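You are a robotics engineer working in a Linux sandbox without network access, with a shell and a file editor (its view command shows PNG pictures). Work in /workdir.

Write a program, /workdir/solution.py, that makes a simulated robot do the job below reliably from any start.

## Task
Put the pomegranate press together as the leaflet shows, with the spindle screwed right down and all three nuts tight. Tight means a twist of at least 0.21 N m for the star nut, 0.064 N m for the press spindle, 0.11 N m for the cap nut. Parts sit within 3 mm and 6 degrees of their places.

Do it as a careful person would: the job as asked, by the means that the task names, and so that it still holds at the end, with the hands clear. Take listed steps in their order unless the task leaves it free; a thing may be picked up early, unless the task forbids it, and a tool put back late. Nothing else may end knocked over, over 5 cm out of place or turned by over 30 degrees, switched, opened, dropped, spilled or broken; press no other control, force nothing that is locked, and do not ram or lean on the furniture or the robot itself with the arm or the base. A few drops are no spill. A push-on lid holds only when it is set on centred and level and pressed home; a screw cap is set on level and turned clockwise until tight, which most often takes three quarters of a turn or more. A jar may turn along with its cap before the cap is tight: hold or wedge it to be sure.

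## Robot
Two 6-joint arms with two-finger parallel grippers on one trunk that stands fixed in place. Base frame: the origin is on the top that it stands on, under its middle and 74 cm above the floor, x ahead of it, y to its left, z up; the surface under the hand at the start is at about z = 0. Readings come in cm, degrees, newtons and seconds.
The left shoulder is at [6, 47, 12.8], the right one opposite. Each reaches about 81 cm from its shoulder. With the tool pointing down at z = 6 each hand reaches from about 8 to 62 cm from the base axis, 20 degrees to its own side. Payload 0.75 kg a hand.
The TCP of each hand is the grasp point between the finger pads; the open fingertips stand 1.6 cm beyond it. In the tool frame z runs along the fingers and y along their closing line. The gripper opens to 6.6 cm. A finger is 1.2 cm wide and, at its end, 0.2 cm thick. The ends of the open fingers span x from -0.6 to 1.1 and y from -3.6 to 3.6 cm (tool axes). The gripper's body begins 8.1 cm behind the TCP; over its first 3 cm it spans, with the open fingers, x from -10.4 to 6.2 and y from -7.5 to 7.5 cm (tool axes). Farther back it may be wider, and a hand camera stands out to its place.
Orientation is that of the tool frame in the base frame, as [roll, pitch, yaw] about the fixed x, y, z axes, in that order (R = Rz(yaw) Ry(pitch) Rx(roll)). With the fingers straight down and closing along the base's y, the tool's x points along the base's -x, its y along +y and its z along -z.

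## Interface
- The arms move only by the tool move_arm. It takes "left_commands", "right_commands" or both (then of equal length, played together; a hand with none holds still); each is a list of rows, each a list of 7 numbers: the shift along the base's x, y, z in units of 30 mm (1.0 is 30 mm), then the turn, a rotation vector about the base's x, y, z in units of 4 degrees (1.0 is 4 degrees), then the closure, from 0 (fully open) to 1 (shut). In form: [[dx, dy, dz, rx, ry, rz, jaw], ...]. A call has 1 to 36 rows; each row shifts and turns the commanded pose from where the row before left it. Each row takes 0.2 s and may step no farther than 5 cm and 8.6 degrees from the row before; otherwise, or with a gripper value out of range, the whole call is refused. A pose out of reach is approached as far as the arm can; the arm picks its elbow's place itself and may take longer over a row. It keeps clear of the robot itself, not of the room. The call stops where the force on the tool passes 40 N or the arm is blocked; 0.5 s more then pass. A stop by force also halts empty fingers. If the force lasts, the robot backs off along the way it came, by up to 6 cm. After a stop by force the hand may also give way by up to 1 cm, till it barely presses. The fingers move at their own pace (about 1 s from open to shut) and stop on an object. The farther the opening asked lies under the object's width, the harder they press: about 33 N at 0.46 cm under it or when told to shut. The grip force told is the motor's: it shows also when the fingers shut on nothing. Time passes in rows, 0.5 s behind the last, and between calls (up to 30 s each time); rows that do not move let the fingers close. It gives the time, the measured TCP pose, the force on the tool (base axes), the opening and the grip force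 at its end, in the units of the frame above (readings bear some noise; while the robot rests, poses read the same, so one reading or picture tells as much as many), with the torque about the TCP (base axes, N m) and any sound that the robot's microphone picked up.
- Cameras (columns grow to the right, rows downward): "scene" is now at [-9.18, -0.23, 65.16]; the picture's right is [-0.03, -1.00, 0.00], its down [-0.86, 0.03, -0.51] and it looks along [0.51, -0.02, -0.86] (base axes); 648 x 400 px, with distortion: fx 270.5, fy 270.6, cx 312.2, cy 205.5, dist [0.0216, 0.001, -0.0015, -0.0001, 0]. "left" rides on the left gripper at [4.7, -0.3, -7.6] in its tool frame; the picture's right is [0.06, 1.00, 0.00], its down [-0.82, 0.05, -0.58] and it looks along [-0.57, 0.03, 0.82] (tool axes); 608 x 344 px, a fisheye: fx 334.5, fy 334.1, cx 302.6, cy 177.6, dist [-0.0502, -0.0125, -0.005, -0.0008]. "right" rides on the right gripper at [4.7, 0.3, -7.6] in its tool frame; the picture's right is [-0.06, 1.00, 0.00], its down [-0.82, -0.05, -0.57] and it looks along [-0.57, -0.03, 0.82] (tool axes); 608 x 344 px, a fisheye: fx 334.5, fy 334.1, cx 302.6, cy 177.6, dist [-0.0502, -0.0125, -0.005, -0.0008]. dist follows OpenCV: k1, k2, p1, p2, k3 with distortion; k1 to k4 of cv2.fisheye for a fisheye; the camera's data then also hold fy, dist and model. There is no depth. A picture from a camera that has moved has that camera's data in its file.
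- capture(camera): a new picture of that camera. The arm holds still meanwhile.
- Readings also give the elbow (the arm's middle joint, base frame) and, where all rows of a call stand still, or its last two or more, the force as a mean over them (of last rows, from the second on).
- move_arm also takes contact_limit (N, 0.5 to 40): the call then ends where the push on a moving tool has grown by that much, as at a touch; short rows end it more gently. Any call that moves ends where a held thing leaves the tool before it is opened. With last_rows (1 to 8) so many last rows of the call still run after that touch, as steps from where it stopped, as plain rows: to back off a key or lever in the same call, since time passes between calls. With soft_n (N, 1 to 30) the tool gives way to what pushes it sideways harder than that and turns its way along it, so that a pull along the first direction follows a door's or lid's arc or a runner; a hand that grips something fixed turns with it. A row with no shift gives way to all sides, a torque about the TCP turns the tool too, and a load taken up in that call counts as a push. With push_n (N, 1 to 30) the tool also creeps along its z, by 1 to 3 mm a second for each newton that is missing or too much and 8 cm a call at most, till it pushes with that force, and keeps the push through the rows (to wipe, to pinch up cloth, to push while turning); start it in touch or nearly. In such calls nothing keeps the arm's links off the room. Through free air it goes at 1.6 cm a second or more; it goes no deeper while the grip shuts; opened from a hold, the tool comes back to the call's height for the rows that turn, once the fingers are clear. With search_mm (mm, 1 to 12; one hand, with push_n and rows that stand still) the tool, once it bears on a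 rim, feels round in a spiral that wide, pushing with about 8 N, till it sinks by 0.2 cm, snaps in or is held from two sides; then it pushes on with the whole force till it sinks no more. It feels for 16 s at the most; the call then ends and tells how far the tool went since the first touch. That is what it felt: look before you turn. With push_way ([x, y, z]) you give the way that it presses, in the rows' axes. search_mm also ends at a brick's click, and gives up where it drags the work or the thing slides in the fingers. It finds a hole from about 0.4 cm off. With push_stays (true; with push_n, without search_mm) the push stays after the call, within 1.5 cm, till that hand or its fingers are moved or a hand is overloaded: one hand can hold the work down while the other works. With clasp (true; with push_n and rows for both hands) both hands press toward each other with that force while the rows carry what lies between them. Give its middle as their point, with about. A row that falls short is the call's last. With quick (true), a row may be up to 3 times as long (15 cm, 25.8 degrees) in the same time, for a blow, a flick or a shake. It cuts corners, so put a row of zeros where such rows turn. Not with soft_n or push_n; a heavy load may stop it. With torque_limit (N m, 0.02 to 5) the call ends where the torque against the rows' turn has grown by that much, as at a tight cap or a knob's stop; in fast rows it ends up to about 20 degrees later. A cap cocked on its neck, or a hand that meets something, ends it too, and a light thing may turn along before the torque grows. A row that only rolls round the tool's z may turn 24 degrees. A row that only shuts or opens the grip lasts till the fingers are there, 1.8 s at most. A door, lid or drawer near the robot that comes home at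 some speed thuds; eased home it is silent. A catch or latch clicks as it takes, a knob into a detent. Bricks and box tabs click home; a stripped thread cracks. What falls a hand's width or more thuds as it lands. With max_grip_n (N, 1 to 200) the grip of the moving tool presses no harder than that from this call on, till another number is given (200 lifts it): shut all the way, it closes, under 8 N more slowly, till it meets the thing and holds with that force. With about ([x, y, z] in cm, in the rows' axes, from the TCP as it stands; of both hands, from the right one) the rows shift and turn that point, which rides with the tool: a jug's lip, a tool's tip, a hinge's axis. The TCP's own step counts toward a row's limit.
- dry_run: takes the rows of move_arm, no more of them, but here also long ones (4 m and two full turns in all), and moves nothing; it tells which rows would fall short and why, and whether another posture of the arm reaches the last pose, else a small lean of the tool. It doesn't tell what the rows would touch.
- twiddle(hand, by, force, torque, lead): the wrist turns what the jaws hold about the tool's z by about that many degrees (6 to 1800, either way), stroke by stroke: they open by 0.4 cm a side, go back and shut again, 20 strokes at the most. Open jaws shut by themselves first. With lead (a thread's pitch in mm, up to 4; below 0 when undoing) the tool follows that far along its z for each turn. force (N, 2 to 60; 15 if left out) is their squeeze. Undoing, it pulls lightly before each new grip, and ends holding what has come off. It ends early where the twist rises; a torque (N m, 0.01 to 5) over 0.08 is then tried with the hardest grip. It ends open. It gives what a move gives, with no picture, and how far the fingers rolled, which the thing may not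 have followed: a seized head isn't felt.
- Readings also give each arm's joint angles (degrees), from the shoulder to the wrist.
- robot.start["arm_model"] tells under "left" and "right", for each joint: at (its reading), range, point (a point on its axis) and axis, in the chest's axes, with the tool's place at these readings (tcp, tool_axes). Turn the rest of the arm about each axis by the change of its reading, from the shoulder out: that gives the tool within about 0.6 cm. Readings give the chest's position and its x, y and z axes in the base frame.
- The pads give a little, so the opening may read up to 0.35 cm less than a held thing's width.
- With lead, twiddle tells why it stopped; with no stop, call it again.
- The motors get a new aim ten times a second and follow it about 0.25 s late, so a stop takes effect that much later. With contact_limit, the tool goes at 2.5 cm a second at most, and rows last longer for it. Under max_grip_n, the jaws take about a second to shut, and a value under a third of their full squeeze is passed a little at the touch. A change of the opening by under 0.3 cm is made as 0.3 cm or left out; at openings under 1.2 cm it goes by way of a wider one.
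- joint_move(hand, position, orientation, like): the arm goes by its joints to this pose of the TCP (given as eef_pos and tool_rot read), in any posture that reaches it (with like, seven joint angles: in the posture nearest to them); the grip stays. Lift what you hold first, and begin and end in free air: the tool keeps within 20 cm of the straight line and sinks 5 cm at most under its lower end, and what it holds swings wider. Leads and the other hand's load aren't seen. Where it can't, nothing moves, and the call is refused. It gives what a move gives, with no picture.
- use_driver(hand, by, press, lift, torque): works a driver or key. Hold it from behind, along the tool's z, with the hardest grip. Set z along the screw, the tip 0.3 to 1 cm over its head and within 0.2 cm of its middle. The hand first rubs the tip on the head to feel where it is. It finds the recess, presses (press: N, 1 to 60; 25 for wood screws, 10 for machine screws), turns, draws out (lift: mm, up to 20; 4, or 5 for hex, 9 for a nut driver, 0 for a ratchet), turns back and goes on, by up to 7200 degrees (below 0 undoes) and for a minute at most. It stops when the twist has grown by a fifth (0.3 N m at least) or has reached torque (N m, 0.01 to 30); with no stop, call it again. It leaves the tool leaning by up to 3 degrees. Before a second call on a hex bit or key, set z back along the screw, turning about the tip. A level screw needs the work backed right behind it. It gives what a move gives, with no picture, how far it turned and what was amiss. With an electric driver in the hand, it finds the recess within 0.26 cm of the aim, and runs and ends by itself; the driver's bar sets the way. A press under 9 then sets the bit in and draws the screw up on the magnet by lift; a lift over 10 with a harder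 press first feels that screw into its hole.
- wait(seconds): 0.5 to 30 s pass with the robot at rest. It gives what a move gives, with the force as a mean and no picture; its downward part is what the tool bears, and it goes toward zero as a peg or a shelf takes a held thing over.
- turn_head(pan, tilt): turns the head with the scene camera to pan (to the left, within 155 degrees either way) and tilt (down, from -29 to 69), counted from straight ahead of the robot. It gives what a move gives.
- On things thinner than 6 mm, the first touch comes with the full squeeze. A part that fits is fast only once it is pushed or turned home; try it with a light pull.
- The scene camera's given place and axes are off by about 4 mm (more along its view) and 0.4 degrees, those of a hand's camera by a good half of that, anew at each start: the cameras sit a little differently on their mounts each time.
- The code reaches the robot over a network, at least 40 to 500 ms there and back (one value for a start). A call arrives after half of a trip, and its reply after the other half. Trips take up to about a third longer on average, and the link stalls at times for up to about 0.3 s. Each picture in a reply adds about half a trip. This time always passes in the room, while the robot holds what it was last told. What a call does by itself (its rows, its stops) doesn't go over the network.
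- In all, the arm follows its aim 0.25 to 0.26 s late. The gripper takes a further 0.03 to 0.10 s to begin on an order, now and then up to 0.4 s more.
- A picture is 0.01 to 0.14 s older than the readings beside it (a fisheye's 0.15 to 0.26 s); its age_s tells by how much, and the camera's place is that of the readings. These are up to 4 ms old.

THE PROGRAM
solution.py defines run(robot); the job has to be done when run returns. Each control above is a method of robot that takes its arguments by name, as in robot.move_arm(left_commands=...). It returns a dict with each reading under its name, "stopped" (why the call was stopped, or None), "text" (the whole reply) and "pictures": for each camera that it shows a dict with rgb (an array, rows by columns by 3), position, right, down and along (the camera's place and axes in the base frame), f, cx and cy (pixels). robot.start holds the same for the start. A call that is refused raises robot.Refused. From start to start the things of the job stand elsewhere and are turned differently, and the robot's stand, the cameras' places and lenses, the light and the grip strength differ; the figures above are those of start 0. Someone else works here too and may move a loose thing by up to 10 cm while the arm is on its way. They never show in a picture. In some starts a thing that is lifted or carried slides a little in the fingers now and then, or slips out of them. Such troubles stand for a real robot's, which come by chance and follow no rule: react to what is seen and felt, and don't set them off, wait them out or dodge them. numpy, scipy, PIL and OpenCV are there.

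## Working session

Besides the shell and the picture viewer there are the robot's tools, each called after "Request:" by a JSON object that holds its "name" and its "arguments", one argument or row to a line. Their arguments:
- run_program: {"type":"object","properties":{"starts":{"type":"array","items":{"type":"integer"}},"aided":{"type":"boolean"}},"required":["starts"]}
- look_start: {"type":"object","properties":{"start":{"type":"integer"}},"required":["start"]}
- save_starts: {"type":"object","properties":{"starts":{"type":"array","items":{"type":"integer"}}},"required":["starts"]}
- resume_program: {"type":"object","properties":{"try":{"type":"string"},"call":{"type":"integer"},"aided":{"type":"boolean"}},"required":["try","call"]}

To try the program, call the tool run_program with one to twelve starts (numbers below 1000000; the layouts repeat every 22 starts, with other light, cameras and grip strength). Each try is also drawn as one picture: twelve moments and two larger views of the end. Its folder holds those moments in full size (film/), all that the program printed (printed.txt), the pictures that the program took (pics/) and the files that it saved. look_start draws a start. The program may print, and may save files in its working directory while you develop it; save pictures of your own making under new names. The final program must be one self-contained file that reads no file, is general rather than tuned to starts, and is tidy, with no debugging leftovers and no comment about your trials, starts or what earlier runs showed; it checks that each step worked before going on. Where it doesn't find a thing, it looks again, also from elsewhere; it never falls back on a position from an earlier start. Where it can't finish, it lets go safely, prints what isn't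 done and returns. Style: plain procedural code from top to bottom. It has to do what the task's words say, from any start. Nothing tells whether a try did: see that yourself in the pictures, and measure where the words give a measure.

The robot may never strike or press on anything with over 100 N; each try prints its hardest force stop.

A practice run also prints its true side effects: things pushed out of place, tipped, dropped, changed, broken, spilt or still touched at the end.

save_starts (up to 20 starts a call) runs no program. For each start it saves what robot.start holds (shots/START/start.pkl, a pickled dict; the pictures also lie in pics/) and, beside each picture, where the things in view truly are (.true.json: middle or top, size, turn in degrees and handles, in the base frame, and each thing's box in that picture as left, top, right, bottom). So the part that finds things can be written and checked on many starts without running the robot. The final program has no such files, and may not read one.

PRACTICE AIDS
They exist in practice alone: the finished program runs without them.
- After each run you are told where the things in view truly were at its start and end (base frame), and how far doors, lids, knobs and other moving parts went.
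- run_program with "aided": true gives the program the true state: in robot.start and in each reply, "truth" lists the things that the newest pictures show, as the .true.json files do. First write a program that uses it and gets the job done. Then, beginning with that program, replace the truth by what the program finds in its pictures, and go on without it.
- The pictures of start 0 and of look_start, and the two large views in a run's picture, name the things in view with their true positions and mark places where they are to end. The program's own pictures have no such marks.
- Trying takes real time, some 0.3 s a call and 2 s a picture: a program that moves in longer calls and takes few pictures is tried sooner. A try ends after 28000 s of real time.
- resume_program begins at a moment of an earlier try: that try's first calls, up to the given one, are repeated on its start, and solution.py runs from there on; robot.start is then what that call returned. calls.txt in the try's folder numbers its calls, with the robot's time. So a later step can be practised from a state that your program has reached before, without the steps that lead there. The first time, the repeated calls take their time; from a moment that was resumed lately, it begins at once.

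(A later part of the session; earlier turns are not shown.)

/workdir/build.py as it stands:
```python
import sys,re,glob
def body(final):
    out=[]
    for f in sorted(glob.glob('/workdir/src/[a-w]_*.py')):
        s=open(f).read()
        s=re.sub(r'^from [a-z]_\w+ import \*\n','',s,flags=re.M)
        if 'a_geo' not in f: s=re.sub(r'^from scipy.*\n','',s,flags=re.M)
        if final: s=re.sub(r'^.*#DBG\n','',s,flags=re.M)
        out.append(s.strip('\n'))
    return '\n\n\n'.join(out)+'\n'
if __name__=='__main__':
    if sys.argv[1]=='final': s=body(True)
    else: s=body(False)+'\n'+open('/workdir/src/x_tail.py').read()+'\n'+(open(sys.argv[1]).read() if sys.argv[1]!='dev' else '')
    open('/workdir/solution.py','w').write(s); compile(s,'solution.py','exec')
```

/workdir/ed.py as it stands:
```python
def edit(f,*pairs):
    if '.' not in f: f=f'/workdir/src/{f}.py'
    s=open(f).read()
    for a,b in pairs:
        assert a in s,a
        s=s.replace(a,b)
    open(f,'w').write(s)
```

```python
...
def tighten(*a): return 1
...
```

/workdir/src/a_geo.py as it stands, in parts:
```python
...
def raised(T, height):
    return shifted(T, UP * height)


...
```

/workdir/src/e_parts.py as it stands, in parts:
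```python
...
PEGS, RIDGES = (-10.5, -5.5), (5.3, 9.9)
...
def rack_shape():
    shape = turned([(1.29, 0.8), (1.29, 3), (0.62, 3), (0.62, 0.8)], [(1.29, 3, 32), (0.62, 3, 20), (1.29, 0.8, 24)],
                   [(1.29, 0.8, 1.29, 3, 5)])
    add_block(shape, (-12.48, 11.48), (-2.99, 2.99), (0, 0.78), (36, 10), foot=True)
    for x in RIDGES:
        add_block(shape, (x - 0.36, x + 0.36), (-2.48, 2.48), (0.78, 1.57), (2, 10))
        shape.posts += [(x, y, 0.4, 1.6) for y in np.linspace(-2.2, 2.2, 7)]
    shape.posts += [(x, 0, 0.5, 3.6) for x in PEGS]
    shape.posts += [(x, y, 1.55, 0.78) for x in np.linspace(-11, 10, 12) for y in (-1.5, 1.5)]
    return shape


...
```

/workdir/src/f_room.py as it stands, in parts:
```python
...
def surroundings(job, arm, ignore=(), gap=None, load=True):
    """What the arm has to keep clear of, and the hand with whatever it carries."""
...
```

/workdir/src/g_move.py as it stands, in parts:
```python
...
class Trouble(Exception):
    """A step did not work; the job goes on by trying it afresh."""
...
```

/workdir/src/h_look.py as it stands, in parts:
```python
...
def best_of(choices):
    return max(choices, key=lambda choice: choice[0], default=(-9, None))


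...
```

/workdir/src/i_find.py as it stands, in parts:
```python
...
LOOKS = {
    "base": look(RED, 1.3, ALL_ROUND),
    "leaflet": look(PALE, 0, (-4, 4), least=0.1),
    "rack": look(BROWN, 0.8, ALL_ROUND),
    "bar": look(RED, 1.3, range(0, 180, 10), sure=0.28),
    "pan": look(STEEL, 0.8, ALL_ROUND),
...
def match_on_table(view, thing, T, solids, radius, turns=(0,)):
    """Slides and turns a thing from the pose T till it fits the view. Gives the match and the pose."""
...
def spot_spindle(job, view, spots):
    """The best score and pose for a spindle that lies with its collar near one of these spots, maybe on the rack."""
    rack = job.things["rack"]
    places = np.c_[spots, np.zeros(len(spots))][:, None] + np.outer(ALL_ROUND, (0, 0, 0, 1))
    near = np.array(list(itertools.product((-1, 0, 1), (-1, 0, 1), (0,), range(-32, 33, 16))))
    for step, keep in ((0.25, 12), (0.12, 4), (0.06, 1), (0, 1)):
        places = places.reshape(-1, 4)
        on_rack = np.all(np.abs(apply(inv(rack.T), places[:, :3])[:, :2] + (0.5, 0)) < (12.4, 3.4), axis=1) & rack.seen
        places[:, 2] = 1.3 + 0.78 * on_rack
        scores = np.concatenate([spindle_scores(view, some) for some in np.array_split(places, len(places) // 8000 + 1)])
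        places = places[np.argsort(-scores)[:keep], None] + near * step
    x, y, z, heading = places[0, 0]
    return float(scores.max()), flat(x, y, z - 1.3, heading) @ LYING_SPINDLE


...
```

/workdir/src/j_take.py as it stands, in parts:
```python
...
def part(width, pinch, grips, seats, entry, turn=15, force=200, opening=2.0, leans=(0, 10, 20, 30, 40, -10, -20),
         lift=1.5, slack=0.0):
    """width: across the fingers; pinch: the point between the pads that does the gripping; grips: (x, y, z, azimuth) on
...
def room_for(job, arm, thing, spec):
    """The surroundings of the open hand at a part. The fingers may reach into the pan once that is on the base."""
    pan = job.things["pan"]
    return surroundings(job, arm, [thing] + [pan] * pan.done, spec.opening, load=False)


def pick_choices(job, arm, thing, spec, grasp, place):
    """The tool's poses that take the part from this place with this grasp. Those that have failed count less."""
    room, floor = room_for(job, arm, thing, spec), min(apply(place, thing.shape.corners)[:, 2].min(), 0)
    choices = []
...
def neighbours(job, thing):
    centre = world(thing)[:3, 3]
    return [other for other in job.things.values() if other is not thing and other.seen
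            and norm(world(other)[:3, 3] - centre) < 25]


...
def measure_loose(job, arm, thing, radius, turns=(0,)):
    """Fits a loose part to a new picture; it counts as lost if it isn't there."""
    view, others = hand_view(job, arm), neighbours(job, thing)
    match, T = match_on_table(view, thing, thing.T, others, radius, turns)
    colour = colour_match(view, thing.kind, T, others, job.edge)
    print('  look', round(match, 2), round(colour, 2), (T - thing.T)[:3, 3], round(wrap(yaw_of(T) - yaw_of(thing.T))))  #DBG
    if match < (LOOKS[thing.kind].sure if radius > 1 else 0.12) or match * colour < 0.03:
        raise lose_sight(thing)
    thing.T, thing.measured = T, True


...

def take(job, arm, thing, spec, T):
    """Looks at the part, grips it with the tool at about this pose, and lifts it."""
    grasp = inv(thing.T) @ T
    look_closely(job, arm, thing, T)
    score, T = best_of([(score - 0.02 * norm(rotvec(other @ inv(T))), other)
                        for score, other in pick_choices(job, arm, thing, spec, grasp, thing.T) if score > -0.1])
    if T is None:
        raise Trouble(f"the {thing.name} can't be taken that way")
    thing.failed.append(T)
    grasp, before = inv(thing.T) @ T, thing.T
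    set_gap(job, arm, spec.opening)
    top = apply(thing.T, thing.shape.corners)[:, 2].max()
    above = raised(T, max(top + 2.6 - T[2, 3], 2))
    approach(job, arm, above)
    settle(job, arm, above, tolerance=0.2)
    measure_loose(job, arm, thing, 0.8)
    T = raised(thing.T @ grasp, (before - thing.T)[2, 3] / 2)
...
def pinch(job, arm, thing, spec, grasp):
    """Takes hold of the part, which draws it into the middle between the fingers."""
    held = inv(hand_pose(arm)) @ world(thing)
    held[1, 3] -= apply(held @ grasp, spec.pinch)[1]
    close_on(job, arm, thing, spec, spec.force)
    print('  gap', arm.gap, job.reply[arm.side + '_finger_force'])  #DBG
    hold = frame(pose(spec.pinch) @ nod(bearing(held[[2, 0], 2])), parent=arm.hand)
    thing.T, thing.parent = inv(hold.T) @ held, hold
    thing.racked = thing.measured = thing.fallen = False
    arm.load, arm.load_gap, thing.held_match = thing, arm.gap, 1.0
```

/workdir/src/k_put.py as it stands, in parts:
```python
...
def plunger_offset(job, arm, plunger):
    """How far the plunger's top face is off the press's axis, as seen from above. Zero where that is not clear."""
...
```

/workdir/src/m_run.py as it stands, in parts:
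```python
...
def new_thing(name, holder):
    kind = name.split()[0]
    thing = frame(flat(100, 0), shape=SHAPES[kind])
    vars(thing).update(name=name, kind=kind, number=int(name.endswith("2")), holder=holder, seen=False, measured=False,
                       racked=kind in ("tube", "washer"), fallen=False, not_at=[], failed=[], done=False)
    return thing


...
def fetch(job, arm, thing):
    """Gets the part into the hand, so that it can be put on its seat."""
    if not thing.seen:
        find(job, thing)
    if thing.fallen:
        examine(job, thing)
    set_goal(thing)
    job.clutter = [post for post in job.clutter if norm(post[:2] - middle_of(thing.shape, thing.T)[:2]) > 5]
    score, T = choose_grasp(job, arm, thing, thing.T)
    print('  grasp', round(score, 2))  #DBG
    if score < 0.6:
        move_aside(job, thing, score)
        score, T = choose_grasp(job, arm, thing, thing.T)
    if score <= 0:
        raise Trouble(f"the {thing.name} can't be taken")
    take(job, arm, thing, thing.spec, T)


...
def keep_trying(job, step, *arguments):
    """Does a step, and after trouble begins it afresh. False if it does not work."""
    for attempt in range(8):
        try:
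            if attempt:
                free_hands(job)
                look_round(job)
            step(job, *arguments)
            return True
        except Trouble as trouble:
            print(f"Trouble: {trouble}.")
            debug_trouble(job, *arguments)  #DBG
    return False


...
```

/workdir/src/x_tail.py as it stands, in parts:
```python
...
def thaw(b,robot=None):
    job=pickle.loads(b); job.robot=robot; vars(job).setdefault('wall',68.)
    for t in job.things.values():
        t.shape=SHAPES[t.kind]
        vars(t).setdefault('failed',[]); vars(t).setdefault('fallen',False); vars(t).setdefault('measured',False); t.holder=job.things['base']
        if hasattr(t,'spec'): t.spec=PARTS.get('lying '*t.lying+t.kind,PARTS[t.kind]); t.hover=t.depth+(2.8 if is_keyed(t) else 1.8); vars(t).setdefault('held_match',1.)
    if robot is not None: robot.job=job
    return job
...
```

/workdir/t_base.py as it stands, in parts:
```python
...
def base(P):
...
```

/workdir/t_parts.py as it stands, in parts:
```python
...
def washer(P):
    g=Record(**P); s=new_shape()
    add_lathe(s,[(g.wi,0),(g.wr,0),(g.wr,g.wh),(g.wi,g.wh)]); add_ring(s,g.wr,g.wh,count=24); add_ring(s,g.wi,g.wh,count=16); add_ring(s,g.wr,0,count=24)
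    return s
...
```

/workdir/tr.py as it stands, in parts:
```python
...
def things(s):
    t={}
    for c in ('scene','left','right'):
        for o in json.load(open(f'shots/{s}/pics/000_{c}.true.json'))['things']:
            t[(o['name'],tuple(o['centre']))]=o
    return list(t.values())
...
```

```bash
cd /workdir && cat ed.py && sed -n 1,12p src/e_parts.py && cat ghost.py && cat both.sh && grep -n "def best_of" -A4 src/a_geo.py
```

```text
def edit(f,*pairs):
    if '.' not in f: f=f'/workdir/src/{f}.py'
    s=open(f).read()
    for a,b in pairs:
        assert a in s,a
        s=s.replace(a,b)
    open(f,'w').write(s)
from b_solid import *
# ---------------------------------------------------------------- the parts of the press (cm, each standing on z = 0)

RODS, ROD_TOP, THREAD_END = (-6.8, 6.8), 19.0, 17.3
CUP_RING = (0.0, -8.4)
PEGS, RIDGES = (-10.5, -5.5), (5.3, 9.9)
RACK_PLACES = {"tube": [(x, 0, 0.8) for x in PEGS], "washer": [(x, 0, 1.57) for x in RIDGES], "spindle": [(0, 0, 0.8)]}
LEAFLET = np.array([15.2, 21.25, 26.3])


def rounded(corners, radius, bend=4, between=10):
    corners = np.array(corners, float)
import sys,time,io,contextlib,traceback
exec(open('rp.py').read())
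import t4
def upd(arm): arm.hand.T=hand_pose(arm)
ROWS=[0]
def follow(job,arm,path,free=True,**o): arm.q=np.array(path[-1]); upd(arm); ROWS[0]+=len(path)+8; return True
def set_gap(job,arm,gap,force=200): arm.jaw=1-gap/6.6; arm.gap=gap if gap else 3.0; ROWS[0]+=10
def relax(job,arm): ROWS[0]+=5
def regain_aim(job,arm): pass
def roll(job,arm,d,rate=23,**o): arm.q[5]+=d; upd(arm); return 'torque_limit' not in o
def hand_view(job,arm): ROWS[0]+=10
def look_past_load(*a): pass
def measure_held(*a,**k): return .5
def measure_base(*a): return .5
def close_on(job,arm,thing,spec,force): arm.jaw=1; arm.gap=spec.width; ROWS[0]+=10
def follow_base(*a): return .5
def measure_spindle(job,arm,thing): thing.measured=True
def is_threaded(*a): return True
def measure_loose(*a): ROWS[0]+=10
def measure_seated(job,arm,thing,*a): return .5,flat(*thing.seat,yaw_of(thing.T))
def calibrate_mount(*a): pass
def calibrate_arm(job,arm,*a): arm.calibrated=True
def tighten(*a): return 1
SP=pickle.load(open('v/spindles.pkl','rb'))
for k in (12,16): SP[k]=SP[k]@pose((0,0,4.1))@pose(R=rot((180,0,0)))@pose((0,0,-4.1))
def look_round(job): [park(job,a) for a in job.arms.values()]
def truly(*a): return ''
def debug_truth(*a): pass
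def mark(*a): pass
for k in eval(sys.argv[1]) if __name__=='__main__' else []:
    job=thaw(open(f'v/job{k}.pkl','rb').read()); T=t4.truth_all(k); sh=(T['base']-job.things['base'].T)[:3,3]*(1,1,0); job.reply={h+n:[0,0,0] for h in ('left','right') for n in('_force','_ft_torque','_finger_force')}; job.reply['stopped']=None
    for n,th in job.things.items():
        if n=='spindle':
            th.T=shifted(SP[k],-sh); th.seen=True
        if not th.seen:
            c=[X for m,X in T.items() if m.split()[0]==th.kind]; o=job.things['star 1'].T
            th.T=shifted(flat(*max(c,key=lambda X:norm((X-o)[:3,3]))[:2,3]),-sh); th.seen=True
    map_clutter(job,t4.views(k)[0]); job.wall=wall_foot(t4.views(k)[0],job.edge)-1
    job.arms['right'].calibrated=True; out=[]; ROWS[0]=0; t0=time.time()
    for a in job.arms.values(): a.aim_known=True
    for n in STEPS:
        th=job.cur=job.things[n]; f=io.StringIO(); err=''
        with contextlib.redirect_stdout(f):
            st=frozen(job)
            try: fit_part(job,th)
            except Trouble as e:
                open(f'v/g{k}_{n}.pkl','wb').write(st); open(f'v/g{k}_{n}_end.pkl','wb').write(frozen(job))
                err=f'!!{e} [{traceback.extract_tb(e.__traceback__)[-2].name}]'; th.T=flat(*th.spec.seats[th.number]); th.parent=job.things['base']; th.done=True
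                for a in job.arms.values(): a.load=None; a.q=motor_angles(a,tool_pose((27,54*np.sign(SHOULDER[a.side][1]),27),0)); upd(a)
        L=f.getvalue().split('\n'); g=[l.split()[1] for l in L if l.startswith('  grasp')]; h=[l.split()[1][0]+l.split()[2]+l.split()[3][:4] for l in L if l.startswith('  handover')]
        if h or err or min(map(float,g+['9']))<1: out.append(f"{n} {' '.join(g+h)} {err}")
        if 'dragged' in f.getvalue(): out.append('DRAG')
    print(k,round(time.time()-t0),ROWS[0]//5,out,flush=True)
(OMP_NUM_THREADS=1 python $1 'range(0,11)' $2 > v/a.txt 2>&1 & OMP_NUM_THREADS=1 python $1 'range(11,22)' $2 > v/b.txt 2>&1; wait); cat v/a.txt v/b.txt
```

```bash
cd /workdir && cat src/g_move.py && cat src/h_look.py
```

```text
from f_room import *
# ---------------------------------------------------------------- moving the arms

FULL_GAP = 6.6
JOINT_PLAY = np.array([0.1, 1.0, 0.4, 0.13, 0.18, 0.16])
BEARS_WEIGHT = np.array([0, 1, 1, 0, 0, 0])
MISS_WEIGHTS = np.array([1, 1, 0.3, 0.02, 0.02, 0.1])


class Trouble(Exception):
    """A step did not work; the job goes on by trying it afresh."""


def new_arm(start, side):
    T = read_pose(start, side)
    return Record(side=side, q=inverse(side, T, np.inf), aim=T, aim_known=False, jaw=0.0, gap=start[side + "_finger_gap"],
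                  errors=np.zeros(12), mount=inv(T) @ camera_pose(start["pictures"][side]), calibrated=False,
                  sag=np.array([0, 0.8, 0.3, 0, 0, 0]), play=JOINT_PLAY.copy(), load=None, load_gap=0.0, hand=frame(T))


def is_keyed(thing):
    return thing.kind in ("pan", "bar")


def may_lie_askew(thing):
    return thing.kind not in ("spindle", "washer")


def turn_on_seat(thing):
    turn = yaw_of(inv(thing.holder.T) @ world(thing))
    return round(turn / thing.spec.turn) * thing.spec.turn if is_keyed(thing) else turn


def is_over_seat(thing):
    return norm((inv(thing.holder.T) @ world(thing))[:2, 3] - thing.seat[:2]) < 0.8


def put_on_seat(thing):
    thing.T, thing.parent = raised(flat(*thing.seat, turn_on_seat(thing)), thing.spec.slack), thing.holder


def command(job, name, **arguments):
    """Calls the robot and takes over its readings."""
    try:
        job.reply = getattr(job.robot, name)(**arguments)
    except job.robot.Refused as refusal:
        raise Trouble(f"{name} was refused: {refusal}")
    for side, arm in job.arms.items():
        arm.q = inverse(side, read_pose(job.reply, side), np.inf)
        arm.gap = job.reply[side + "_finger_gap"]
        arm.hand.T = hand_pose(arm)
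    for arm in job.arms.values():
        if arm.load is not None and (arm.gap < 0.5 * arm.load_gap or "left the tool" in (job.reply["stopped"] or "")):
            raise lose_load(arm)
    return job.reply


def lose_load(arm):
    """A part that slips out over its seat is looked for there first."""
    thing, arm.load = arm.load, None
    if is_over_seat(thing):
        put_on_seat(thing)
    else:
        thing.T, thing.parent, thing.seen = flat(*world(thing)[:2, 3]), None, False
        thing.fallen = may_lie_askew(thing)
    lose_aim(arm)
    return Trouble(f"the {thing.name} slipped out of the fingers")


def lose_aim(arm):
    """The robot has chosen its commanded pose itself; it lies near the pose that was reached."""
    arm.aim, arm.aim_known = forward(arm.side, arm.q - np.maximum(arm.sag - arm.play, 0) * BEARS_WEIGHT), False


def regain_aim(job, arm):
    """Gives the arm a known commanded pose again. Only in free air."""
    aim = forward(arm.side, np.clip(arm.q - arm.sag * BEARS_WEIGHT, JOINT_LOW, JOINT_HIGH))
    angles = Rotation.from_matrix(aim[:3, :3]).as_euler("xyz", degrees=True)
    try:
        command(job, "joint_move", hand=arm.side, position=aim[:3, 3].tolist(), orientation=angles.tolist(),
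                like=job.reply[arm.side + "_joint angles"])
    except Trouble:
        return
    arm.aim, arm.aim_known, arm.sag = aim, True, arm.sag * BEARS_WEIGHT


def play(job, arm, rows, **options):
    """False if the robot stopped or fell short."""
    for k in range(0, len(rows), 36):
        reply = command(job, "move_arm", **{arm.side + "_commands": rows[k:k + 36]}, **options)
        if reply["stopped"] or "short" in reply["text"]:
            lose_aim(arm)
            return False
    return True


def send(job, arm, poses, **options):
    """Plays these commanded poses."""
    rows = []
    for T in poses:
        shift, turn = (T - arm.aim)[:3, 3], rotvec(T @ inv(arm.aim))
        parts = int(max(norm(shift) / 4.8, norm(turn) / 8.3)) + 1
        rows += [[*map(float, np.r_[shift / 3, turn / 4] / parts), float(arm.jaw)]] * parts
        arm.aim = T
    return play(job, arm, rows, **options)


def roll(job, arm, degrees, rate=23.0, **options):
    """Turns the tool about its own axis, by so many degrees a row at the most. Above zero screws in."""
    count = int(abs(degrees) / (rate if arm.aim_known else min(rate, 8.3))) + 1
    row = [0.0, 0.0, 0.0, *map(float, arm.aim[:3, 2] * degrees / count / 4), float(arm.jaw)]
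    arm.aim = arm.aim @ spin(degrees)
    return play(job, arm, [row] * count, **options)


def follow(job, arm, path, free=True, **options):
    """Drives through the motor angles, aiming beyond them by what each joint's friction holds back."""
    ways = [np.zeros(6)]
    for step in np.diff([arm.q] + path, axis=0):
        ways.append(np.clip(ways[-1] + step / 0.04, -1, 1))
    aims = [q - arm.sag + way * arm.play for q, way in zip([arm.q] + path, [ways[1], *ways[1:]])]
    aims += [aims[-1]] * 2 + [path[-1] - arm.sag] * free
    done = send(job, arm, [forward(arm.side, q) for q in aims], **options)
    if done and free:
        surprise = (arm.q - path[-1]) * (np.abs(ways[-1]) == 1)
        arm.sag += surprise * np.maximum(0.6 * BEARS_WEIGHT, 0.1 if arm.aim_known else 0.5)
        arm.play = np.clip(arm.play - surprise * ways[-1] * (0.05 + 0.15 * BEARS_WEIGHT), 0.4 * JOINT_PLAY, 2.5 * JOINT_PLAY)
    return done


def relax(job, arm):
    """Aims at the middle of the joints' play, so that the arm neither presses nor creeps."""
    send(job, arm, [forward(arm.side, arm.q - arm.sag)])


def miss(arm, goal, point=(0, 0, 0), q=None):
    now = true_pose(arm, arm.q if q is None else q)
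    return np.r_[apply(goal, point) - apply(now, point), rotvec(goal @ inv(now))]


def fine_step(arm, goal, point):
    """The turns of the shoulder and the wrist that bring a point of the tool to its place nearby.

    The friction of the waist and the elbow would throw the point sideways, so they rest."""
    fine, step = [1, 3, 4, 5], np.zeros(6)
    for _ in range(2):
        error = miss(arm, goal, point, arm.q + step)
        J = np.array([error - miss(arm, goal, point, arm.q + step + np.eye(6)[j] * 0.1) for j in fine]) / 0.1
        step[fine] += np.linalg.lstsq(J.T * MISS_WEIGHTS[:, None], error * MISS_WEIGHTS, rcond=0.02)[0]
    return step


def settle(job, arm, goal, point=(0, 0, 0), tolerance=0.05):
    """Brings a point of the tool to its place."""
    for attempt in range(7):
        error = miss(arm, goal, point)
        if norm(error * MISS_WEIGHTS) < tolerance * max(1, 0.35 * attempt):
            return True
        if norm(error[:2]) > 0.3 or abs(error[2]) > 0.6 or norm(error[3:5]) > 0.8:
            q = motor_angles(arm, goal)
        else:
            step = fine_step(arm, goal, point)
            q = arm.q + np.clip(step, -1, 1) * (np.abs(step) > (0, 0.1, 0, 0.05, 0.05, 0.15))
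        if q is None or not follow(job, arm, [q]):
            break
    return False


def slide(job, arm, goal, step=1.0, **options):
    """A straight move of the tool."""
    path = line_path(arm, hand_pose(arm), goal, step)
    if path is None:
        raise Trouble("a straight move is out of reach")
    return follow(job, arm, path, **options)


def travel(job, arm, goal, ignore=()):
    """A move through free air, round whatever is in the way."""
    for _ in range(3):
        room = surroundings(job, arm, ignore)
        drifted = not arm.aim_known or norm(arm.sag * (1 - BEARS_WEIGHT)) > 0.3
        if drifted and clearance(room, hand_pose(arm)) > 2.0:
            regain_aim(job, arm)
        margins = (1.8, 0.9) if arm.calibrated else (3.5, 2.5)
        path = plan(arm, room, goal, margins[0]) or plan(arm, room, goal, margins[1])
        if path is None:
            break
        if follow(job, arm, path):
            return
    raise Trouble("no free way to a pose")


def approach(job, arm, goal, ignore=()):
    """A straight move where that is free, else one round what is in the way."""
    room, path = surroundings(job, arm, ignore), line_path(arm, hand_pose(arm), goal)
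    if path is not None and all(clearance(room, true_pose(arm, q)) > 0.4 for q in path):
        follow(job, arm, path)
    else:
        travel(job, arm, goal, ignore)


def rise(job, arm, height):
    """Lifts the tool straight up, as far as it reaches."""
    goal = raised(hand_pose(arm), height)
    while line_path(arm, hand_pose(arm), goal) is None and miss(arm, goal)[2] > 0.5:
        goal = raised(goal, -0.3)
    for _ in range(3):
        slide(job, arm, goal, 0.6)
        if miss(arm, goal)[2] < 0.4:
            break


def park(job, arm):
    sign = np.sign(SHOULDER[arm.side][1])
    goal = tool_pose((27, 54 * sign, 27), 18 * sign)
    if norm(miss(arm, goal)[:3]) > 3:
        travel(job, arm, goal)


def set_gap(job, arm, gap, force=200):
    if gap == FULL_GAP and arm.jaw == 0:
        return
    arm.jaw = float(np.clip(1 - gap / FULL_GAP, 0, 1))
    for _ in range(4):
        before = arm.gap
        send(job, arm, [arm.aim] * 2, max_grip_n=force)
        if abs(arm.gap - gap) < 0.12 or abs(arm.gap - before) < 0.03:
            break
from g_move import *
from scipy.optimize import least_squares
# ---------------------------------------------------------------- measuring with the hand cameras

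FINGER_OUTLINE = np.array([(-3.3, 0.88, -7.2), (-0.1, 0, 1.66), (0.9, 0, 1.7), (0.85, 0.25, 1.62), (1.76, 2.15, -2.85),
                           (2.54, 2.0, -4.29), (2.54, 2.6, -4.29), (3.2, 3.0, -5.6), (2.0, 5.0, -8.1), (0, 3, -9.5)])


def finger_shape(sign):
    shape = new_shape()
    for a, b, count in (((1.0, -0.009, 1.699), (-0.133, -0.02, 1.686), 6), ((-0.133, -0.02, 1.686), (-2.572, 0.661, -5), 24),
                        ((0.881, 0.323, 1.5), (1.682, 2.027, -2.5), 20), ((2.559, 1.6, -4.332), (2.559, 2.2, -4.332), 4)):
        add_line(shape, np.multiply(a, (1, sign, 1)), np.multiply(b, (1, sign, 1)), count)
    return shape


def finger_mask(lens, mount, gap):
    mask = np.zeros(lens.size[::-1], np.uint8)
    outline = np.linspace(FINGER_OUTLINE, np.roll(FINGER_OUTLINE, -1, 0), 8, endpoint=False, axis=1).reshape(-1, 3)
    for sign in (-1, 1):
        pixels = project(lens, apply(inv(mount), (outline + (0, gap / 2, 0)) * (1, sign, 1)))
        cv2.fillPoly(mask, [np.round(pixels * 8).astype(np.int32)], 1, shift=3)
    return cv2.dilate(mask, np.ones((5, 5), np.uint8)).astype(np.float32)


def hand_view(job, arm):
    picture = job.robot.capture(camera=arm.side)["pictures"][arm.side]
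    view = make_view(picture, frame(hand_pose(arm) @ arm.mount))
    view.mask = finger_mask(view.lens, arm.mount, arm.gap)
    return view


def looking_at(arm, point, distance, azimuth, lean=0.0, bank=0.0):
    """The tool pose that shows the point between the fingers."""
    T = tool_pose((0, 0, 0), azimuth, lean) @ pose(R=rot((bank, 0, 0)))
    return shifted(T, point - apply(T @ arm.mount, (0, 0, distance)))


def bring_camera(job, arm, point, distance, like):
    """Travels to a free pose, turned much like the given one, from which the hand's camera shows the point."""
    room, across = surroundings(job, arm), unit(np.cross(point - SHOULDER[arm.side], UP))
    changes = itertools.product((0, -30, 30, -70, 70, -120, 120, 180), (0, 12, -12, 25, -25, 40), (0, 3, 7, 12))
    for turn, lean, farther in sorted(changes, key=lambda change: np.abs(change) @ (0.1, 0.25, 0.7)):
        T = pose(R=rot(across * lean)) @ spin(turn) @ like
        T = shifted(T, point - apply(T @ arm.mount, (0, -1.5, distance + farther)))
        if within_limits(motor_angles(arm, T), 2) and tilt_of(T @ arm.mount) > 115 and clearance(room, T, 2) > 2 and plan(arm, room, T):
            return travel(job, arm, T)
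    raise Trouble("the camera can't be brought over a place")


def calibrate_mount(job, arm):
    """Finds where the camera really sits from the edges of the fingers at several openings."""
    camera = frame(arm.mount, (0.2, 0.2, 0.3, 0.17, 0.17, 0.17))
    sights = []
    for gap in (3.0, 4.8, FULL_GAP):
        set_gap(job, arm, gap)
        relax(job, arm)
        view = make_view(job.robot.capture(camera=arm.side)["pictures"][arm.side], camera)
        sights.append((view, [frame(pose((0, sign * arm.gap / 2, 0)), shape=finger_shape(sign)) for sign in (-1, 1)], []))
    fit(sights, (25, 14, 8, 4, 2))
    arm.mount = camera.T


def shift_scores(view, edges, reach):
    """For each shift of the edges in the picture, how well they then lie on edges that run the same way."""
    if not hasattr(view, "slopes"):
        clear = 1 if view.mask is None else 1 - view.mask[..., None]
        soft = 10 * view.light ** (0.5 / GAMMA)
        view.slopes = [cv2.Sobel(soft, -1, dx, 1 - dx) / 8 * clear for dx in (1, 0)]
    gx, gy = (cv2.copyMakeBorder(g, *[reach] * 4, cv2.BORDER_CONSTANT) for g in view.slopes)
    some = slice(None, None, len(edges.index) // 130 + 1)
    scores = []
    for (x, y), (a, b) in zip(np.round(edges.pixels[some]).astype(int), edges.normals[some]):
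        X, Y = (g[y:y + 2 * reach + 1, x:x + 2 * reach + 1] for g in (gx, gy))
        strength = np.maximum(norm(X * a + Y * b) - norm(X * b - Y * a), 0)
        scores.append(strength / (strength + 6))
    return cv2.GaussianBlur(np.mean(scores, 0), (0, 0), 1.2)


def search(view, body, bodies, solids, radius, turns=(0,)):
    """Moves the frame that carries the bodies to where their edges match best, and refines it. Gives the match."""
    start, camera = body.T, world(view.camera)
    guesses = []
    for turn in turns:
        body.T = start @ spin(turn)
        found = [visible_edges(view, other, bodies + solids) for other in bodies]
        edges = Record(**{key: np.concatenate([getattr(e, key) for e in found]) for key in ("index", "pixels", "normals")})
        if len(edges.index) < 10:
            continue
        middle = np.vstack([apply(world(e.body), e.points) for e in found]).mean(0)
        reach = int(min(radius * view.lens.f[0] / norm(middle - camera[:3, 3]), 60)) + 2
        scores = shift_scores(view, edges, reach)
        rows, columns = np.nonzero(scores == cv2.dilate(scores, np.ones((5, 5))))
        for k in np.argsort(-scores[rows, columns])[:3]:
            ray = camera[:3, :3] @ pixel_rays(view.lens, pixels_of(view, middle) + (columns[k] - reach, rows[k] - reach))[0]
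            sight = middle - camera[:3, 3]
            shift = ray * (sight[2] / ray[2] if unit(sight)[2] < -0.5 else norm(sight)) - sight
            above = np.eye(4) if body.parent is None else world(body.parent)
            guesses.append((scores[rows[k], columns[k]], inv(above) @ shifted(world(body), shift)))
    guesses.sort(key=lambda guess: -guess[0])
    best = 0.0, start, None
    for score, T in guesses[:4]:
        if score > 0.7 * guesses[0][0]:
            body.T = T
            fit([(view, bodies, solids)], (6, 3, 2))
            best = max(best, (agreement(view, bodies, solids), body.T, body.covariance), key=lambda found: found[0])
    _, body.T, body.covariance = best
    return best[0]


def best_of(choices):
    return max(choices, key=lambda choice: choice[0], default=(-9, None))


def solve_errors(arm, mark, first, sightings):
    """Joint offsets and gains, and a place of the mark near its first, that explain the sightings. Gives their misfits."""

    def misfits(x):
        arm.errors, mark.T = x[:12], first @ flat(x[12], x[13], 0, x[14])
        return np.array([weight @ as_six(inv(true_pose(arm, q) @ seen) @ mark.T) for q, seen, weight in sightings])

    spread = np.r_[2.5, 0.7, 0.7, 2.5, 2.5, 4, np.full(6, 0.8), 0.8, 0.8, 3]
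    x = least_squares(lambda x: np.r_[misfits(x).ravel(), x / spread], np.zeros(15), loss="soft_l1", f_scale=1.5).x
    return norm(misfits(x))


def calibrate_arm(job, arm, mark, count):
    """Looks at a thing from well spread postures to learn how the tool's true pose differs from the read one."""
    set_gap(job, arm, FULL_GAP)
    room = surroundings(job, arm)
    large = mark.kind == "base"
    centre = apply(mark.T, (0, -2, 4) if large else (0, 0, 1))
    toward = bearing(centre - SHOULDER[arm.side])
    poses = [looking_at(arm, centre, distance, toward + azimuth, lean, bank) for distance in ((26, 32) if large else (21, 26))
             for azimuth in range(-120, 121, 30) for lean in (-10, 10, 30, 45) for bank in (-12, 12)]
    poses = [(motor_angles(arm, T), T) for T in poses]
    poses = [(q, T) for q, T in poses if within_limits(q, 4) and abs(q[3]) < 50 and clearance(room, T, 3) > 4]
    sightings, visited, first = [], [arm.q], mark.T
    for _ in range(2 * count):
        if not poses or len(sightings) >= count:
            break
        spread = [min(norm((q - v) * (2, 2, 1, 2, 1, 0.5)) for v in visited) for q, _ in poses]
        q, T = poses.pop(int(np.argmax(spread)))
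        try:
            travel(job, arm, T)
        except Trouble:
            continue
        visited.append(q)
        view = hand_view(job, arm)
        mark.T = flat(*mark.T[:2, 3], 0, yaw_of(mark.T))
        seen = frame(mark.T, (2, 2, 1, 3, 3, 6), shape=mark.shape)
        carried = [frame(thing.T, parent=seen, shape=thing.shape) for thing in job.things.values() if thing.parent is mark]
        early = len(sightings) < 2
        if search(view, seen, [seen] + carried, [], 4.5 if early else 2, range(-12, 13, 4) if early else (-2, 2)) > 0.3:
            doubt = 2 * seen.covariance + np.diag(np.square([0.1, 0.1, 0.1, 0.25, 0.25, 0.35]))
            sightings.append((arm.q, inv(arm.hand.T) @ seen.T, np.linalg.cholesky(np.linalg.inv(doubt)).T))
            misfits = solve_errors(arm, mark, first, sightings)
    if len(sightings) < 3 or np.median(misfits) > 5:
        raise Trouble(f"the {mark.kind} was not seen well enough to calibrate the {arm.side} arm")
    arm.calibrated = True
    print('  calibrated', arm.side, misfits, arm.errors)  #DBG
```

```bash
cd /workdir && cat > p1.py <<'EOF'
from ed import edit
edit('e_parts',
('''PEGS, RIDGES = (-10.5, -5.5), (5.3, 9.9)
''','''PEGS, RIDGES, BOARD = (-10.5, -5.5), (5.3, 9.9), 0.78
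'''),
('(-2.99, 2.99), (0, 0.78), (36, 10)','(-2.99, 2.99), (0, BOARD), (36, 10)'),
('(-2.48, 2.48), (0.78, 1.57), (2, 10))','(-2.48, 2.48), (BOARD, 1.57), (2, 10))'),
('(x, y, 1.55, 0.78) for x','(x, y, 1.55, BOARD) for x'))
edit('i_find',('1.3 + 0.78 * on_rack','1.3 + BOARD * on_rack'))
edit('j_take',
('''    match, T = match_on_table(view, thing, thing.T, others, radius, turns)
    colour =''','''    match, T = match_on_table(view, thing, thing.T, others, radius, turns)
    if thing.kind == "washer" and radius > 1:
        check_perch(view, thing, others, radius, match)
    colour ='''),
('''def measure_loose(''','''def check_perch(view, washer, others, radius, match):
    """A washer that has slid off its rib fits the picture clearly better lower down, on the rack's board or the table."""
    fits = [match_on_table(view, washer, raised(washer.T, height - washer.T[2, 3]), others, radius)
            for height in (0, BOARD) if height < washer.T[2, 3] - 0.4]
    lower_match, T = best_of(fits)
    if lower_match > 1.2 * max(match, LOOKS["washer"].sure):
        washer.T, washer.measured, washer.racked = T, True, False
        raise Trouble(f"the {washer.name} lies lower than expected")


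def measure_loose('''),
('''    """The surroundings of the open hand at a part. The fingers may reach into the pan once that is on the base."""
    pan = job.things["pan"]
    return surroundings(job, arm, [thing] + [pan] * pan.done, spec.opening, load=False)
''','''    """The surroundings of the open hand at a part. The fingers may reach into the pan once that is on the base.

    At a part that is hemmed in, they may come closer to its low neighbours."""
    pan = job.things["pan"]
    room = surroundings(job, arm, [thing] + [pan] * pan.done, spec.opening, load=False)
    room.posts[room.posts[:, 3] < 4, 2] -= thing.hemmed_in
    return room
'''),
('''    if T is None:
        raise Trouble(f"the {thing.name} can't be taken that way")
''','''    if T is None:
        raise no_hold(thing)
'''),
('''def take(job''','''def no_hold(thing):
    thing.hemmed_in = min(thing.hemmed_in + 0.25, 1.0)
    return Trouble(f"there is no room to take the {thing.name}")


def take(job'''),
('''    thing.racked = thing.measured = thing.fallen = False
''','''    thing.racked = thing.measured = thing.fallen = False
    thing.hemmed_in = 0.0
'''))
edit('m_run',
('''fallen=False, not_at=[], failed=[], done=False)''','''fallen=False, hemmed_in=0.0, not_at=[], failed=[], done=False)'''),
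('''        raise Trouble(f"the {thing.name} can't be taken")''','''        raise no_hold(thing)'''),
('for attempt in range(8):','for attempt in range(10):'))
edit('x_tail',("vars(t).setdefault('failed',[]);","vars(t).setdefault('failed',[]); vars(t).setdefault('hemmed_in',0.);"))
edit('/workdir/ghost.py',("def tighten(*a): return 1","def tighten(*a): return 1\ndef plunger_offset(*a): return np.zeros(3)"))
EOF
PYTHONPATH=/workdir python p1.py && time sh both.sh ghost.py
```

```text
0 21 1398 ['pan -9 l1.58(0.2 ', 'plunger -9 l2.0(1.6 ', 'spindle -9 r2.09(1.1 ', 'grip -9 r1.52(5.6 ']
1 24 1342 ['pan -0.58 l1.74(0.2 ', 'disc -9 l2.41(5.4 ', 'washer 1 0.27 r-9(1.6 ']
2 13 1257 ['grip -9 r1.43(5.6 ']
3 12 1235 ['plunger -9 l2.0(1.6 ']
4 12 1231 ['pan -9 l1.64(0.2 ']
5 24 1319 ['pan -0.6 l1.65(0.2 ', 'spindle 0.09 r2.04(1.1 ', 'grip -9 r1.74(5.6 ']
6 12 1273 ['pan -9 l1.68(0.2 ']
7 12 1310 ['disc -9 l2.41(5.4 ', 'DRAG', 'grip -9 r1.4(5.6 ']
8 14 1359 ['disc -9 l2.41(5.4 ', 'basket -9 l3.0(0.2 ', 'plunger -9 l2.0(1.6 ']
9 12 1221 ['spindle -9 r2.23(1.1 ']
10 13 1318 ['pan -9 l1.69(0.2 ', 'disc -9 l2.41(5.4 ']
11 15 1283 ['pan -9 l1.69(0.2 ', 'grip -9 r1.43(5.6 ']
12 18 1377 ['pan -9 l1.7(0.2 ', 'DRAG', 'spindle -9 r2.1(1.1 ', 'grip -9 r1.43(5.6 ']
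13 23 1463 ['pan -9 l1.72(0.2 ', 'disc -9 l2.41(5.4 ', 'DRAG', 'plunger -9 l2.0(1.6 ', 'spindle -9 r2.15(2.6 ']
14 24 1341 ['pan -0.79 l1.69(0.2 ', 'spindle 0.14 r2.29(1.1 ', 'grip -9 r1.63(5.6 ']
15 18 1443 ['pan -9 l1.66(0.2 ', 'disc -9 l2.41(5.4 ', 'DRAG', 'plunger -9 l2.0(1.6 ', 'cap -9 r1.43(2.2 ']
16 27 1448 ['pan -9 l1.7(0.2 ', 'disc -9 l2.41(5.4 ', 'DRAG', 'plunger -9 l2.0(1.6 ', 'spindle -9 r0.36(1.1 ']
17 14 1319 ['pan -0.58 l1.69(0.2 ', 'disc -9 l2.41(5.4 ']
18 15 1379 ['pan -9 l1.69(0.2 ', 'disc -9 l2.41(5.4 ', 'DRAG', 'grip -9 r1.42(5.6 ']
19 13 1322 ['pan -9 l1.68(0.2 ', 'disc -9 l2.41(5.4 ']
20 19 1417 ['pan -9 l1.67(0.2 ', 'disc -9 l2.41(5.4 ', 'DRAG', 'spindle -9 r2.17(2.6 ']
21 12 1288 ['disc -9 l2.41(5.4 ', 'cap -9 r1.12(2.2 ']
real	3m21.132s
user	6m8.306s
sys	0m0.933s
```

```bash
cd /workdir && python build.py final && wc solution.py && awk 'length>120' solution.py | wc -l && awk 'length>130' solution.py | wc -l && (python -m pyflakes solution.py 2>&1 | head; true) && cat src/a_geo.py src/b_solid.py src/c_arm.py
```

```text
  2666  16439 124200 solution.py
44
4
python3.13: No module named pyflakes
import itertools
from types import SimpleNamespace as Record

import cv2
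import numpy as np
from scipy.ndimage import binary_fill_holes, maximum_filter
from scipy.optimize import least_squares, linear_sum_assignment
from scipy.spatial import ConvexHull
from scipy.spatial.transform import Rotation

# ---------------------------------------------------------------- poses (cm, degrees, 4 x 4 matrices)

UP = np.array([0.0, 0.0, 1.0])


def norm(v):
    return np.linalg.norm(v, axis=-1)


def unit(v):
    v = np.asarray(v, float)
    return v / np.maximum(norm(v), 1e-9)[..., None]


def rot(vector):
    return Rotation.from_rotvec(vector, degrees=True).as_matrix()


def rotvec(R):
    return Rotation.from_matrix(R[:3, :3]).as_rotvec(degrees=True)


def pose(p=(0, 0, 0), R=None):
    T = np.eye(4)
    T[:3, 3] = p
    if R is not None:
        T[:3, :3] = R
    return T


def spin(degrees):
    c, s = np.cos(np.radians(degrees)), np.sin(np.radians(degrees))
    return np.array([[c, -s, 0, 0], [s, c, 0, 0], [0, 0, 1, 0], [0, 0, 0, 1.0]])


def flat(x, y, z=0.0, yaw=0.0):
    return pose((x, y, z)) @ spin(yaw)


def inv(T):
    return pose(-T[:3, :3].T @ T[:3, 3], T[:3, :3].T)


def apply(T, points):
    return np.asarray(points, float) @ T[:3, :3].T + T[:3, 3]


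def shifted(T, by):
    return pose(T[:3, 3] + by, T[:3, :3])


def raised(T, height):
    return shifted(T, UP * height)


def as_six(T):
    return np.r_[T[:3, 3], rotvec(T)]


def from_six(six):
    return pose(six[:3], rot(six[3:]))


def bearing(v):
    return float(np.degrees(np.arctan2(v[1], v[0])))


def yaw_of(T):
    return bearing(T[:3, 0])


def tilt_of(T):
    return float(np.degrees(np.arccos(np.clip(T[2, 2], -1, 1))))


def wrap(degrees, period=360.0):
    return (degrees + period / 2) % period - period / 2


def circle(radius, count, at=(0, 0)):
    a = np.arange(count) * 2 * np.pi / count
    return np.c_[np.cos(a), np.sin(a)] * np.reshape(radius, (-1, 1)) + at


# ---------------------------------------------------------------- cameras


def lens_of(picture):
    return Record(f=np.array([picture["f"], picture.get("fy", picture["f"])]),
                  c=np.array([picture["cx"], picture["cy"]]), dist=np.asarray(picture["dist"], float),
                  fisheye=picture["model"] == "fisheye", size=np.array(picture["rgb"].shape[1::-1]))


def camera_pose(picture):
    axes = np.array([picture["right"], picture["down"], picture["along"]], float).T
    return pose(picture["position"], Rotation.from_matrix(axes).as_matrix())


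def project(lens, points):
    """Pixels of points given in the camera's own axes."""
    x, y, z = points[..., 0], points[..., 1], points[..., 2]
    k = lens.dist
    if lens.fisheye:
        r = np.maximum(np.hypot(x, y), 1e-9)
        a = np.minimum(np.arctan2(r, z), 1.35)
        a2 = a * a
        s = a * (1 + a2 * (k[0] + a2 * (k[1] + a2 * (k[2] + a2 * k[3])))) / r
        return np.stack([x * s, y * s], -1) * lens.f + lens.c
    z = np.maximum(z, 1e-3)
    x, y = np.clip(x / z, -3, 3), np.clip(y / z, -3, 3)
    r2 = x * x + y * y
    s = 1 + r2 * (k[0] + r2 * (k[1] + r2 * k[4]))
    return np.stack([x * s + 2 * k[2] * x * y + k[3] * (r2 + 2 * x * x),
                     y * s + k[2] * (r2 + 2 * y * y) + 2 * k[3] * x * y], -1) * lens.f + lens.c


def pixel_rays(lens, pixels):
    """Unit rays through pixels, in the camera's own axes."""
    K = np.array([[lens.f[0], 0, lens.c[0]], [0, lens.f[1], lens.c[1]], [0, 0, 1]])
    pixels = np.asarray(pixels, float).reshape(-1, 1, 2)
    undistort = cv2.fisheye.undistortPoints if lens.fisheye else cv2.undistortPoints
    xy = undistort(pixels, K, lens.dist).reshape(-1, 2)
    return unit(np.c_[xy, np.ones(len(xy))])


def in_picture(lens, pixels, margin=3):
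    inside = np.all((pixels > margin) & (pixels < lens.size - 1 - margin), axis=-1)
    if lens.fisheye:
        inside &= norm(pixels - lens.c) < 0.94 * lens.f[0]
    return inside


def sample(image, pixels):
    flat_pixels = pixels.reshape(-1, 2).astype(np.float32)
    count = len(flat_pixels)
    grid = np.resize(flat_pixels, (count // 1024 + 1, 1024, 2))
    values = cv2.remap(image, grid, None, cv2.INTER_LINEAR, borderMode=cv2.BORDER_REPLICATE)
    return values.reshape((-1,) + image.shape[2:])[:count].reshape(pixels.shape[:-1] + image.shape[2:])
from a_geo import *
# ---------------------------------------------------------------- shapes: edges to look for and solids that hide them


def new_shape():
    return Record(points=np.zeros((0, 3)), tangents=np.zeros((0, 3)), sides=[], skins=np.zeros((0, 6)), hulls=[],
                  corners=np.zeros((0, 3)))


def add_curve(shape, points, tangents):
    shape.points = np.r_[shape.points, points]
    shape.tangents = np.r_[shape.tangents, unit(tangents)]


def add_ring(shape, radius, z, at=(0, 0), count=48):
    xy = circle(1.0, count)
    add_curve(shape, np.c_[xy * radius + at, np.full(count, z)], np.c_[-xy[:, 1], xy[:, 0], np.zeros(count)])


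def add_line(shape, a, b, count=8):
    a, b = np.asarray(a, float), np.asarray(b, float)
    t = (np.arange(count)[:, None] + 1) / (count + 1)
    add_curve(shape, a + (b - a) * t, np.tile(b - a, (count, 1)))


def add_loop(shape, outline, z):
    along = np.roll(outline, -1, 0) - np.roll(outline, 1, 0)
    add_curve(shape, np.c_[outline, np.full(len(outline), z)], np.c_[along, np.zeros(len(outline))])


def add_side(shape, r0, z0, r1, z1, at=(0, 0), count=8):
    """A round wall, which shows as two outlines that depend on where it is seen from."""
    shape.sides.append((at[0], at[1], r0, z0, r1, z1, count))


def add_lathe(shape, profile, at=(0, 0)):
    skins = [(at[0], at[1], *a, *b) for a, b in zip(profile, profile[1:])]
    shape.skins = np.r_[shape.skins, skins]
    shape.corners = np.vstack([shape.corners] + [np.c_[circle(r, 12, at), np.full(12, z)] for r, z in profile])


def add_hull(shape, corners):
    corners = np.asarray(corners, float)
    shape.hulls.append(np.unique(ConvexHull(corners).equations.round(5), axis=0))
    shape.corners = np.r_[shape.corners, corners]


def box(x, y, z):
    return np.array([(a, b, c) for a in x for b in y for c in z], float)


def add_block(shape, x, y, z, counts=(8, 8), foot=False):
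    """A box with the edges of its top, and of its foot if asked."""
    add_hull(shape, box(x, y, z))
    for height in z[::-1] if foot else z[1:]:
        for k in (0, 1):
            if counts[0]:
                add_line(shape, (x[0], y[k], height), (x[1], y[k], height), counts[0])
            if counts[1]:
                add_line(shape, (x[k], y[0], height), (x[k], y[1], height), counts[1])


def edges_seen_from(shape, eye):
    """Points and tangents of the shape's edges and outlines, in its own axes."""
    points, tangents = [shape.points], [shape.tangents]
    for cx, cy, r0, z0, r1, z1, count in shape.sides:
        away = eye[:2] - (cx, cy)
        reach = r0 + (r1 - r0) * (eye[2] - z0) / (z1 - z0)
        ratio = reach / max(norm(away), 1e-6)
        half = np.arccos(np.clip(ratio, -1, 1))
        t = (np.arange(count)[:, None] + 0.5) / count
        for sign in (-1, 1):
            a = np.arctan2(away[1], away[0]) + sign * half
            low = np.array([cx + r0 * np.cos(a), cy + r0 * np.sin(a), z0])
            high = np.array([cx + r1 * np.cos(a), cy + r1 * np.sin(a), z1])
            points.append(low + (high - low) * t)
            tangents.append(np.tile(unit(high - low) * (abs(ratio) < 0.9), (count, 1)))
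    return np.vstack(points), np.vstack(tangents)


def first_hit(shape, eye, rays):
    """How far along each ray (in lengths of that ray) the shape is first met; inf where it is missed."""
    hit = np.full(len(rays), np.inf)
    if not len(shape.corners):
        return hit
    middle = (shape.corners.max(0) + shape.corners.min(0)) / 2
    near = norm(np.cross(unit(rays), middle - eye)) < norm(shape.corners - middle).max() + 0.1
    d = rays[near]
    if not len(d):
        return hit
    best = np.full(len(d), np.inf)
    with np.errstate(divide="ignore", invalid="ignore"):
        if len(shape.skins):
            cx, cy, r0, z0, r1, z1 = shape.skins.T
            level = np.abs(z1 - z0) < 1e-4
            ox, oy, dx, dy, dz = eye[0] - cx, eye[1] - cy, d[:, :1], d[:, 1:2], d[:, 2:]
            t = (z0 - eye[2]) / dz
            r = np.hypot(ox + t * dx, oy + t * dy)
            met = level & (t > 0) & ((r - r0) * (r - r1) <= 0)
            best = np.where(met, t, np.inf).min(1)
            slope = np.where(level, 0, (r1 - r0) / (z1 - z0))
            re = r0 + slope * (eye[2] - z0)
            a = dx * dx + dy * dy - (slope * dz) ** 2
            b = ox * dx + oy * dy - re * slope * dz
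            root = np.sqrt(b * b - a * (ox * ox + oy * oy - re * re))
            for t in ((-b - root) / a, (-b + root) / a):
                z = eye[2] + t * dz
                met = ~level & (t > 0) & ((z - z0) * (z - z1) <= 0)
                best = np.minimum(best, np.where(met, t, np.inf).min(1))
        for planes in shape.hulls:
            rate = d @ planes[:, :3].T
            t = -(planes[:, :3] @ eye + planes[:, 3]) / rate
            enter = np.where(rate < 0, t, -np.inf).max(1)
            leave = np.where(rate >= 0, t, np.inf).min(1)
            best = np.minimum(best, np.where((enter < leave) & (enter > 0), enter, np.inf))
    hit[near] = best
    return hit
from a_geo import *
# ---------------------------------------------------------------- arm geometry

UPPER_ARM, FOREARM, WRIST_TO_TCP, CRANK = 30.594, 30.0, 19.97, 11.25
SHOULDER = {"left": np.array([6.0, 47.0, 12.8]), "right": np.array([6.0, -47.0, 12.8])}
JOINT_LOW = np.array([-165.0, -98, 5, -120, 6, -170])
JOINT_HIGH = np.array([165.0, 66, 172, 120, 123.5, 170])
JOINT_MIDDLE = np.array([0.0, 0, 90, 0, 85, 0])


def nod(degrees):
    c, s = np.cos(np.radians(degrees)), np.sin(np.radians(degrees))
    return np.array([[c, 0, s, 0], [0, 1, 0, 0], [-s, 0, c, 0], [0, 0, 0, 1.0]])


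def arm_links(side, q):
    """Frames of the upper arm, the forearm and the tool."""
    upper = pose(SHOULDER[side]) @ spin(q[0]) @ nod(q[1] + CRANK)
    fore = upper @ pose(UP * UPPER_ARM) @ nod(q[2] - CRANK)
    return upper, fore, fore @ pose(UP * FOREARM) @ spin(q[3]) @ nod(q[4]) @ spin(q[5]) @ pose(UP * WRIST_TO_TCP)


def forward(side, q):
    return arm_links(side, q)[2]


def inverse(side, T, stretch=1.0):
    """Joint angles with the elbow up, or None where the wrist does not reach."""
    wrist = T[:3, 3] - T[:3, 2] * WRIST_TO_TCP - SHOULDER[side]
    cosine = (wrist @ wrist - UPPER_ARM ** 2 - FOREARM ** 2) / (2 * UPPER_ARM * FOREARM)
    if abs(cosine) > stretch:
        return None
    bend = np.arccos(np.clip(cosine, -1, 1))
    rise = np.arctan2(norm(wrist[:2]), wrist[2]) - np.arctan2(FOREARM * np.sin(bend), UPPER_ARM + FOREARM * cosine)
    waist, rise, bend = bearing(wrist), np.degrees(rise), np.degrees(bend)
    M = (spin(waist) @ nod(rise + bend)).T @ T
    return np.array([waist, rise - CRANK, bend + CRANK, bearing(M[:2, 2]), tilt_of(M), bearing((-M[2, 0], M[2, 1]))])


def within_limits(q, margin=0.0):
    return q is not None and bool(np.all(q > JOINT_LOW + margin) and np.all(q < JOINT_HIGH - margin))


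def true_pose(arm, q):
    """Where the tool really is at these motor angles."""
    return forward(arm.side, q + arm.errors[:6] + arm.errors[6:] * (q - JOINT_MIDDLE) / 100)


def hand_pose(arm):
    return true_pose(arm, arm.q)


def motor_angles(arm, T):
    q = inverse(arm.side, T)
    if q is None:
        return None
    return JOINT_MIDDLE + (q - arm.errors[:6] - JOINT_MIDDLE) / (1 + arm.errors[6:] / 100)


def tool_pose(point, azimuth, lean=0.0):
    """Fingers down, camera facing the azimuth; a lean swings the fingertips that way."""
    return flat(*point, azimuth) @ nod(180 - lean)


def read_pose(reply, side):
    return pose(reply[side + "_eef_pos"], Rotation.from_euler("xyz", reply[side + "_tool_rot"], degrees=True).as_matrix())
```

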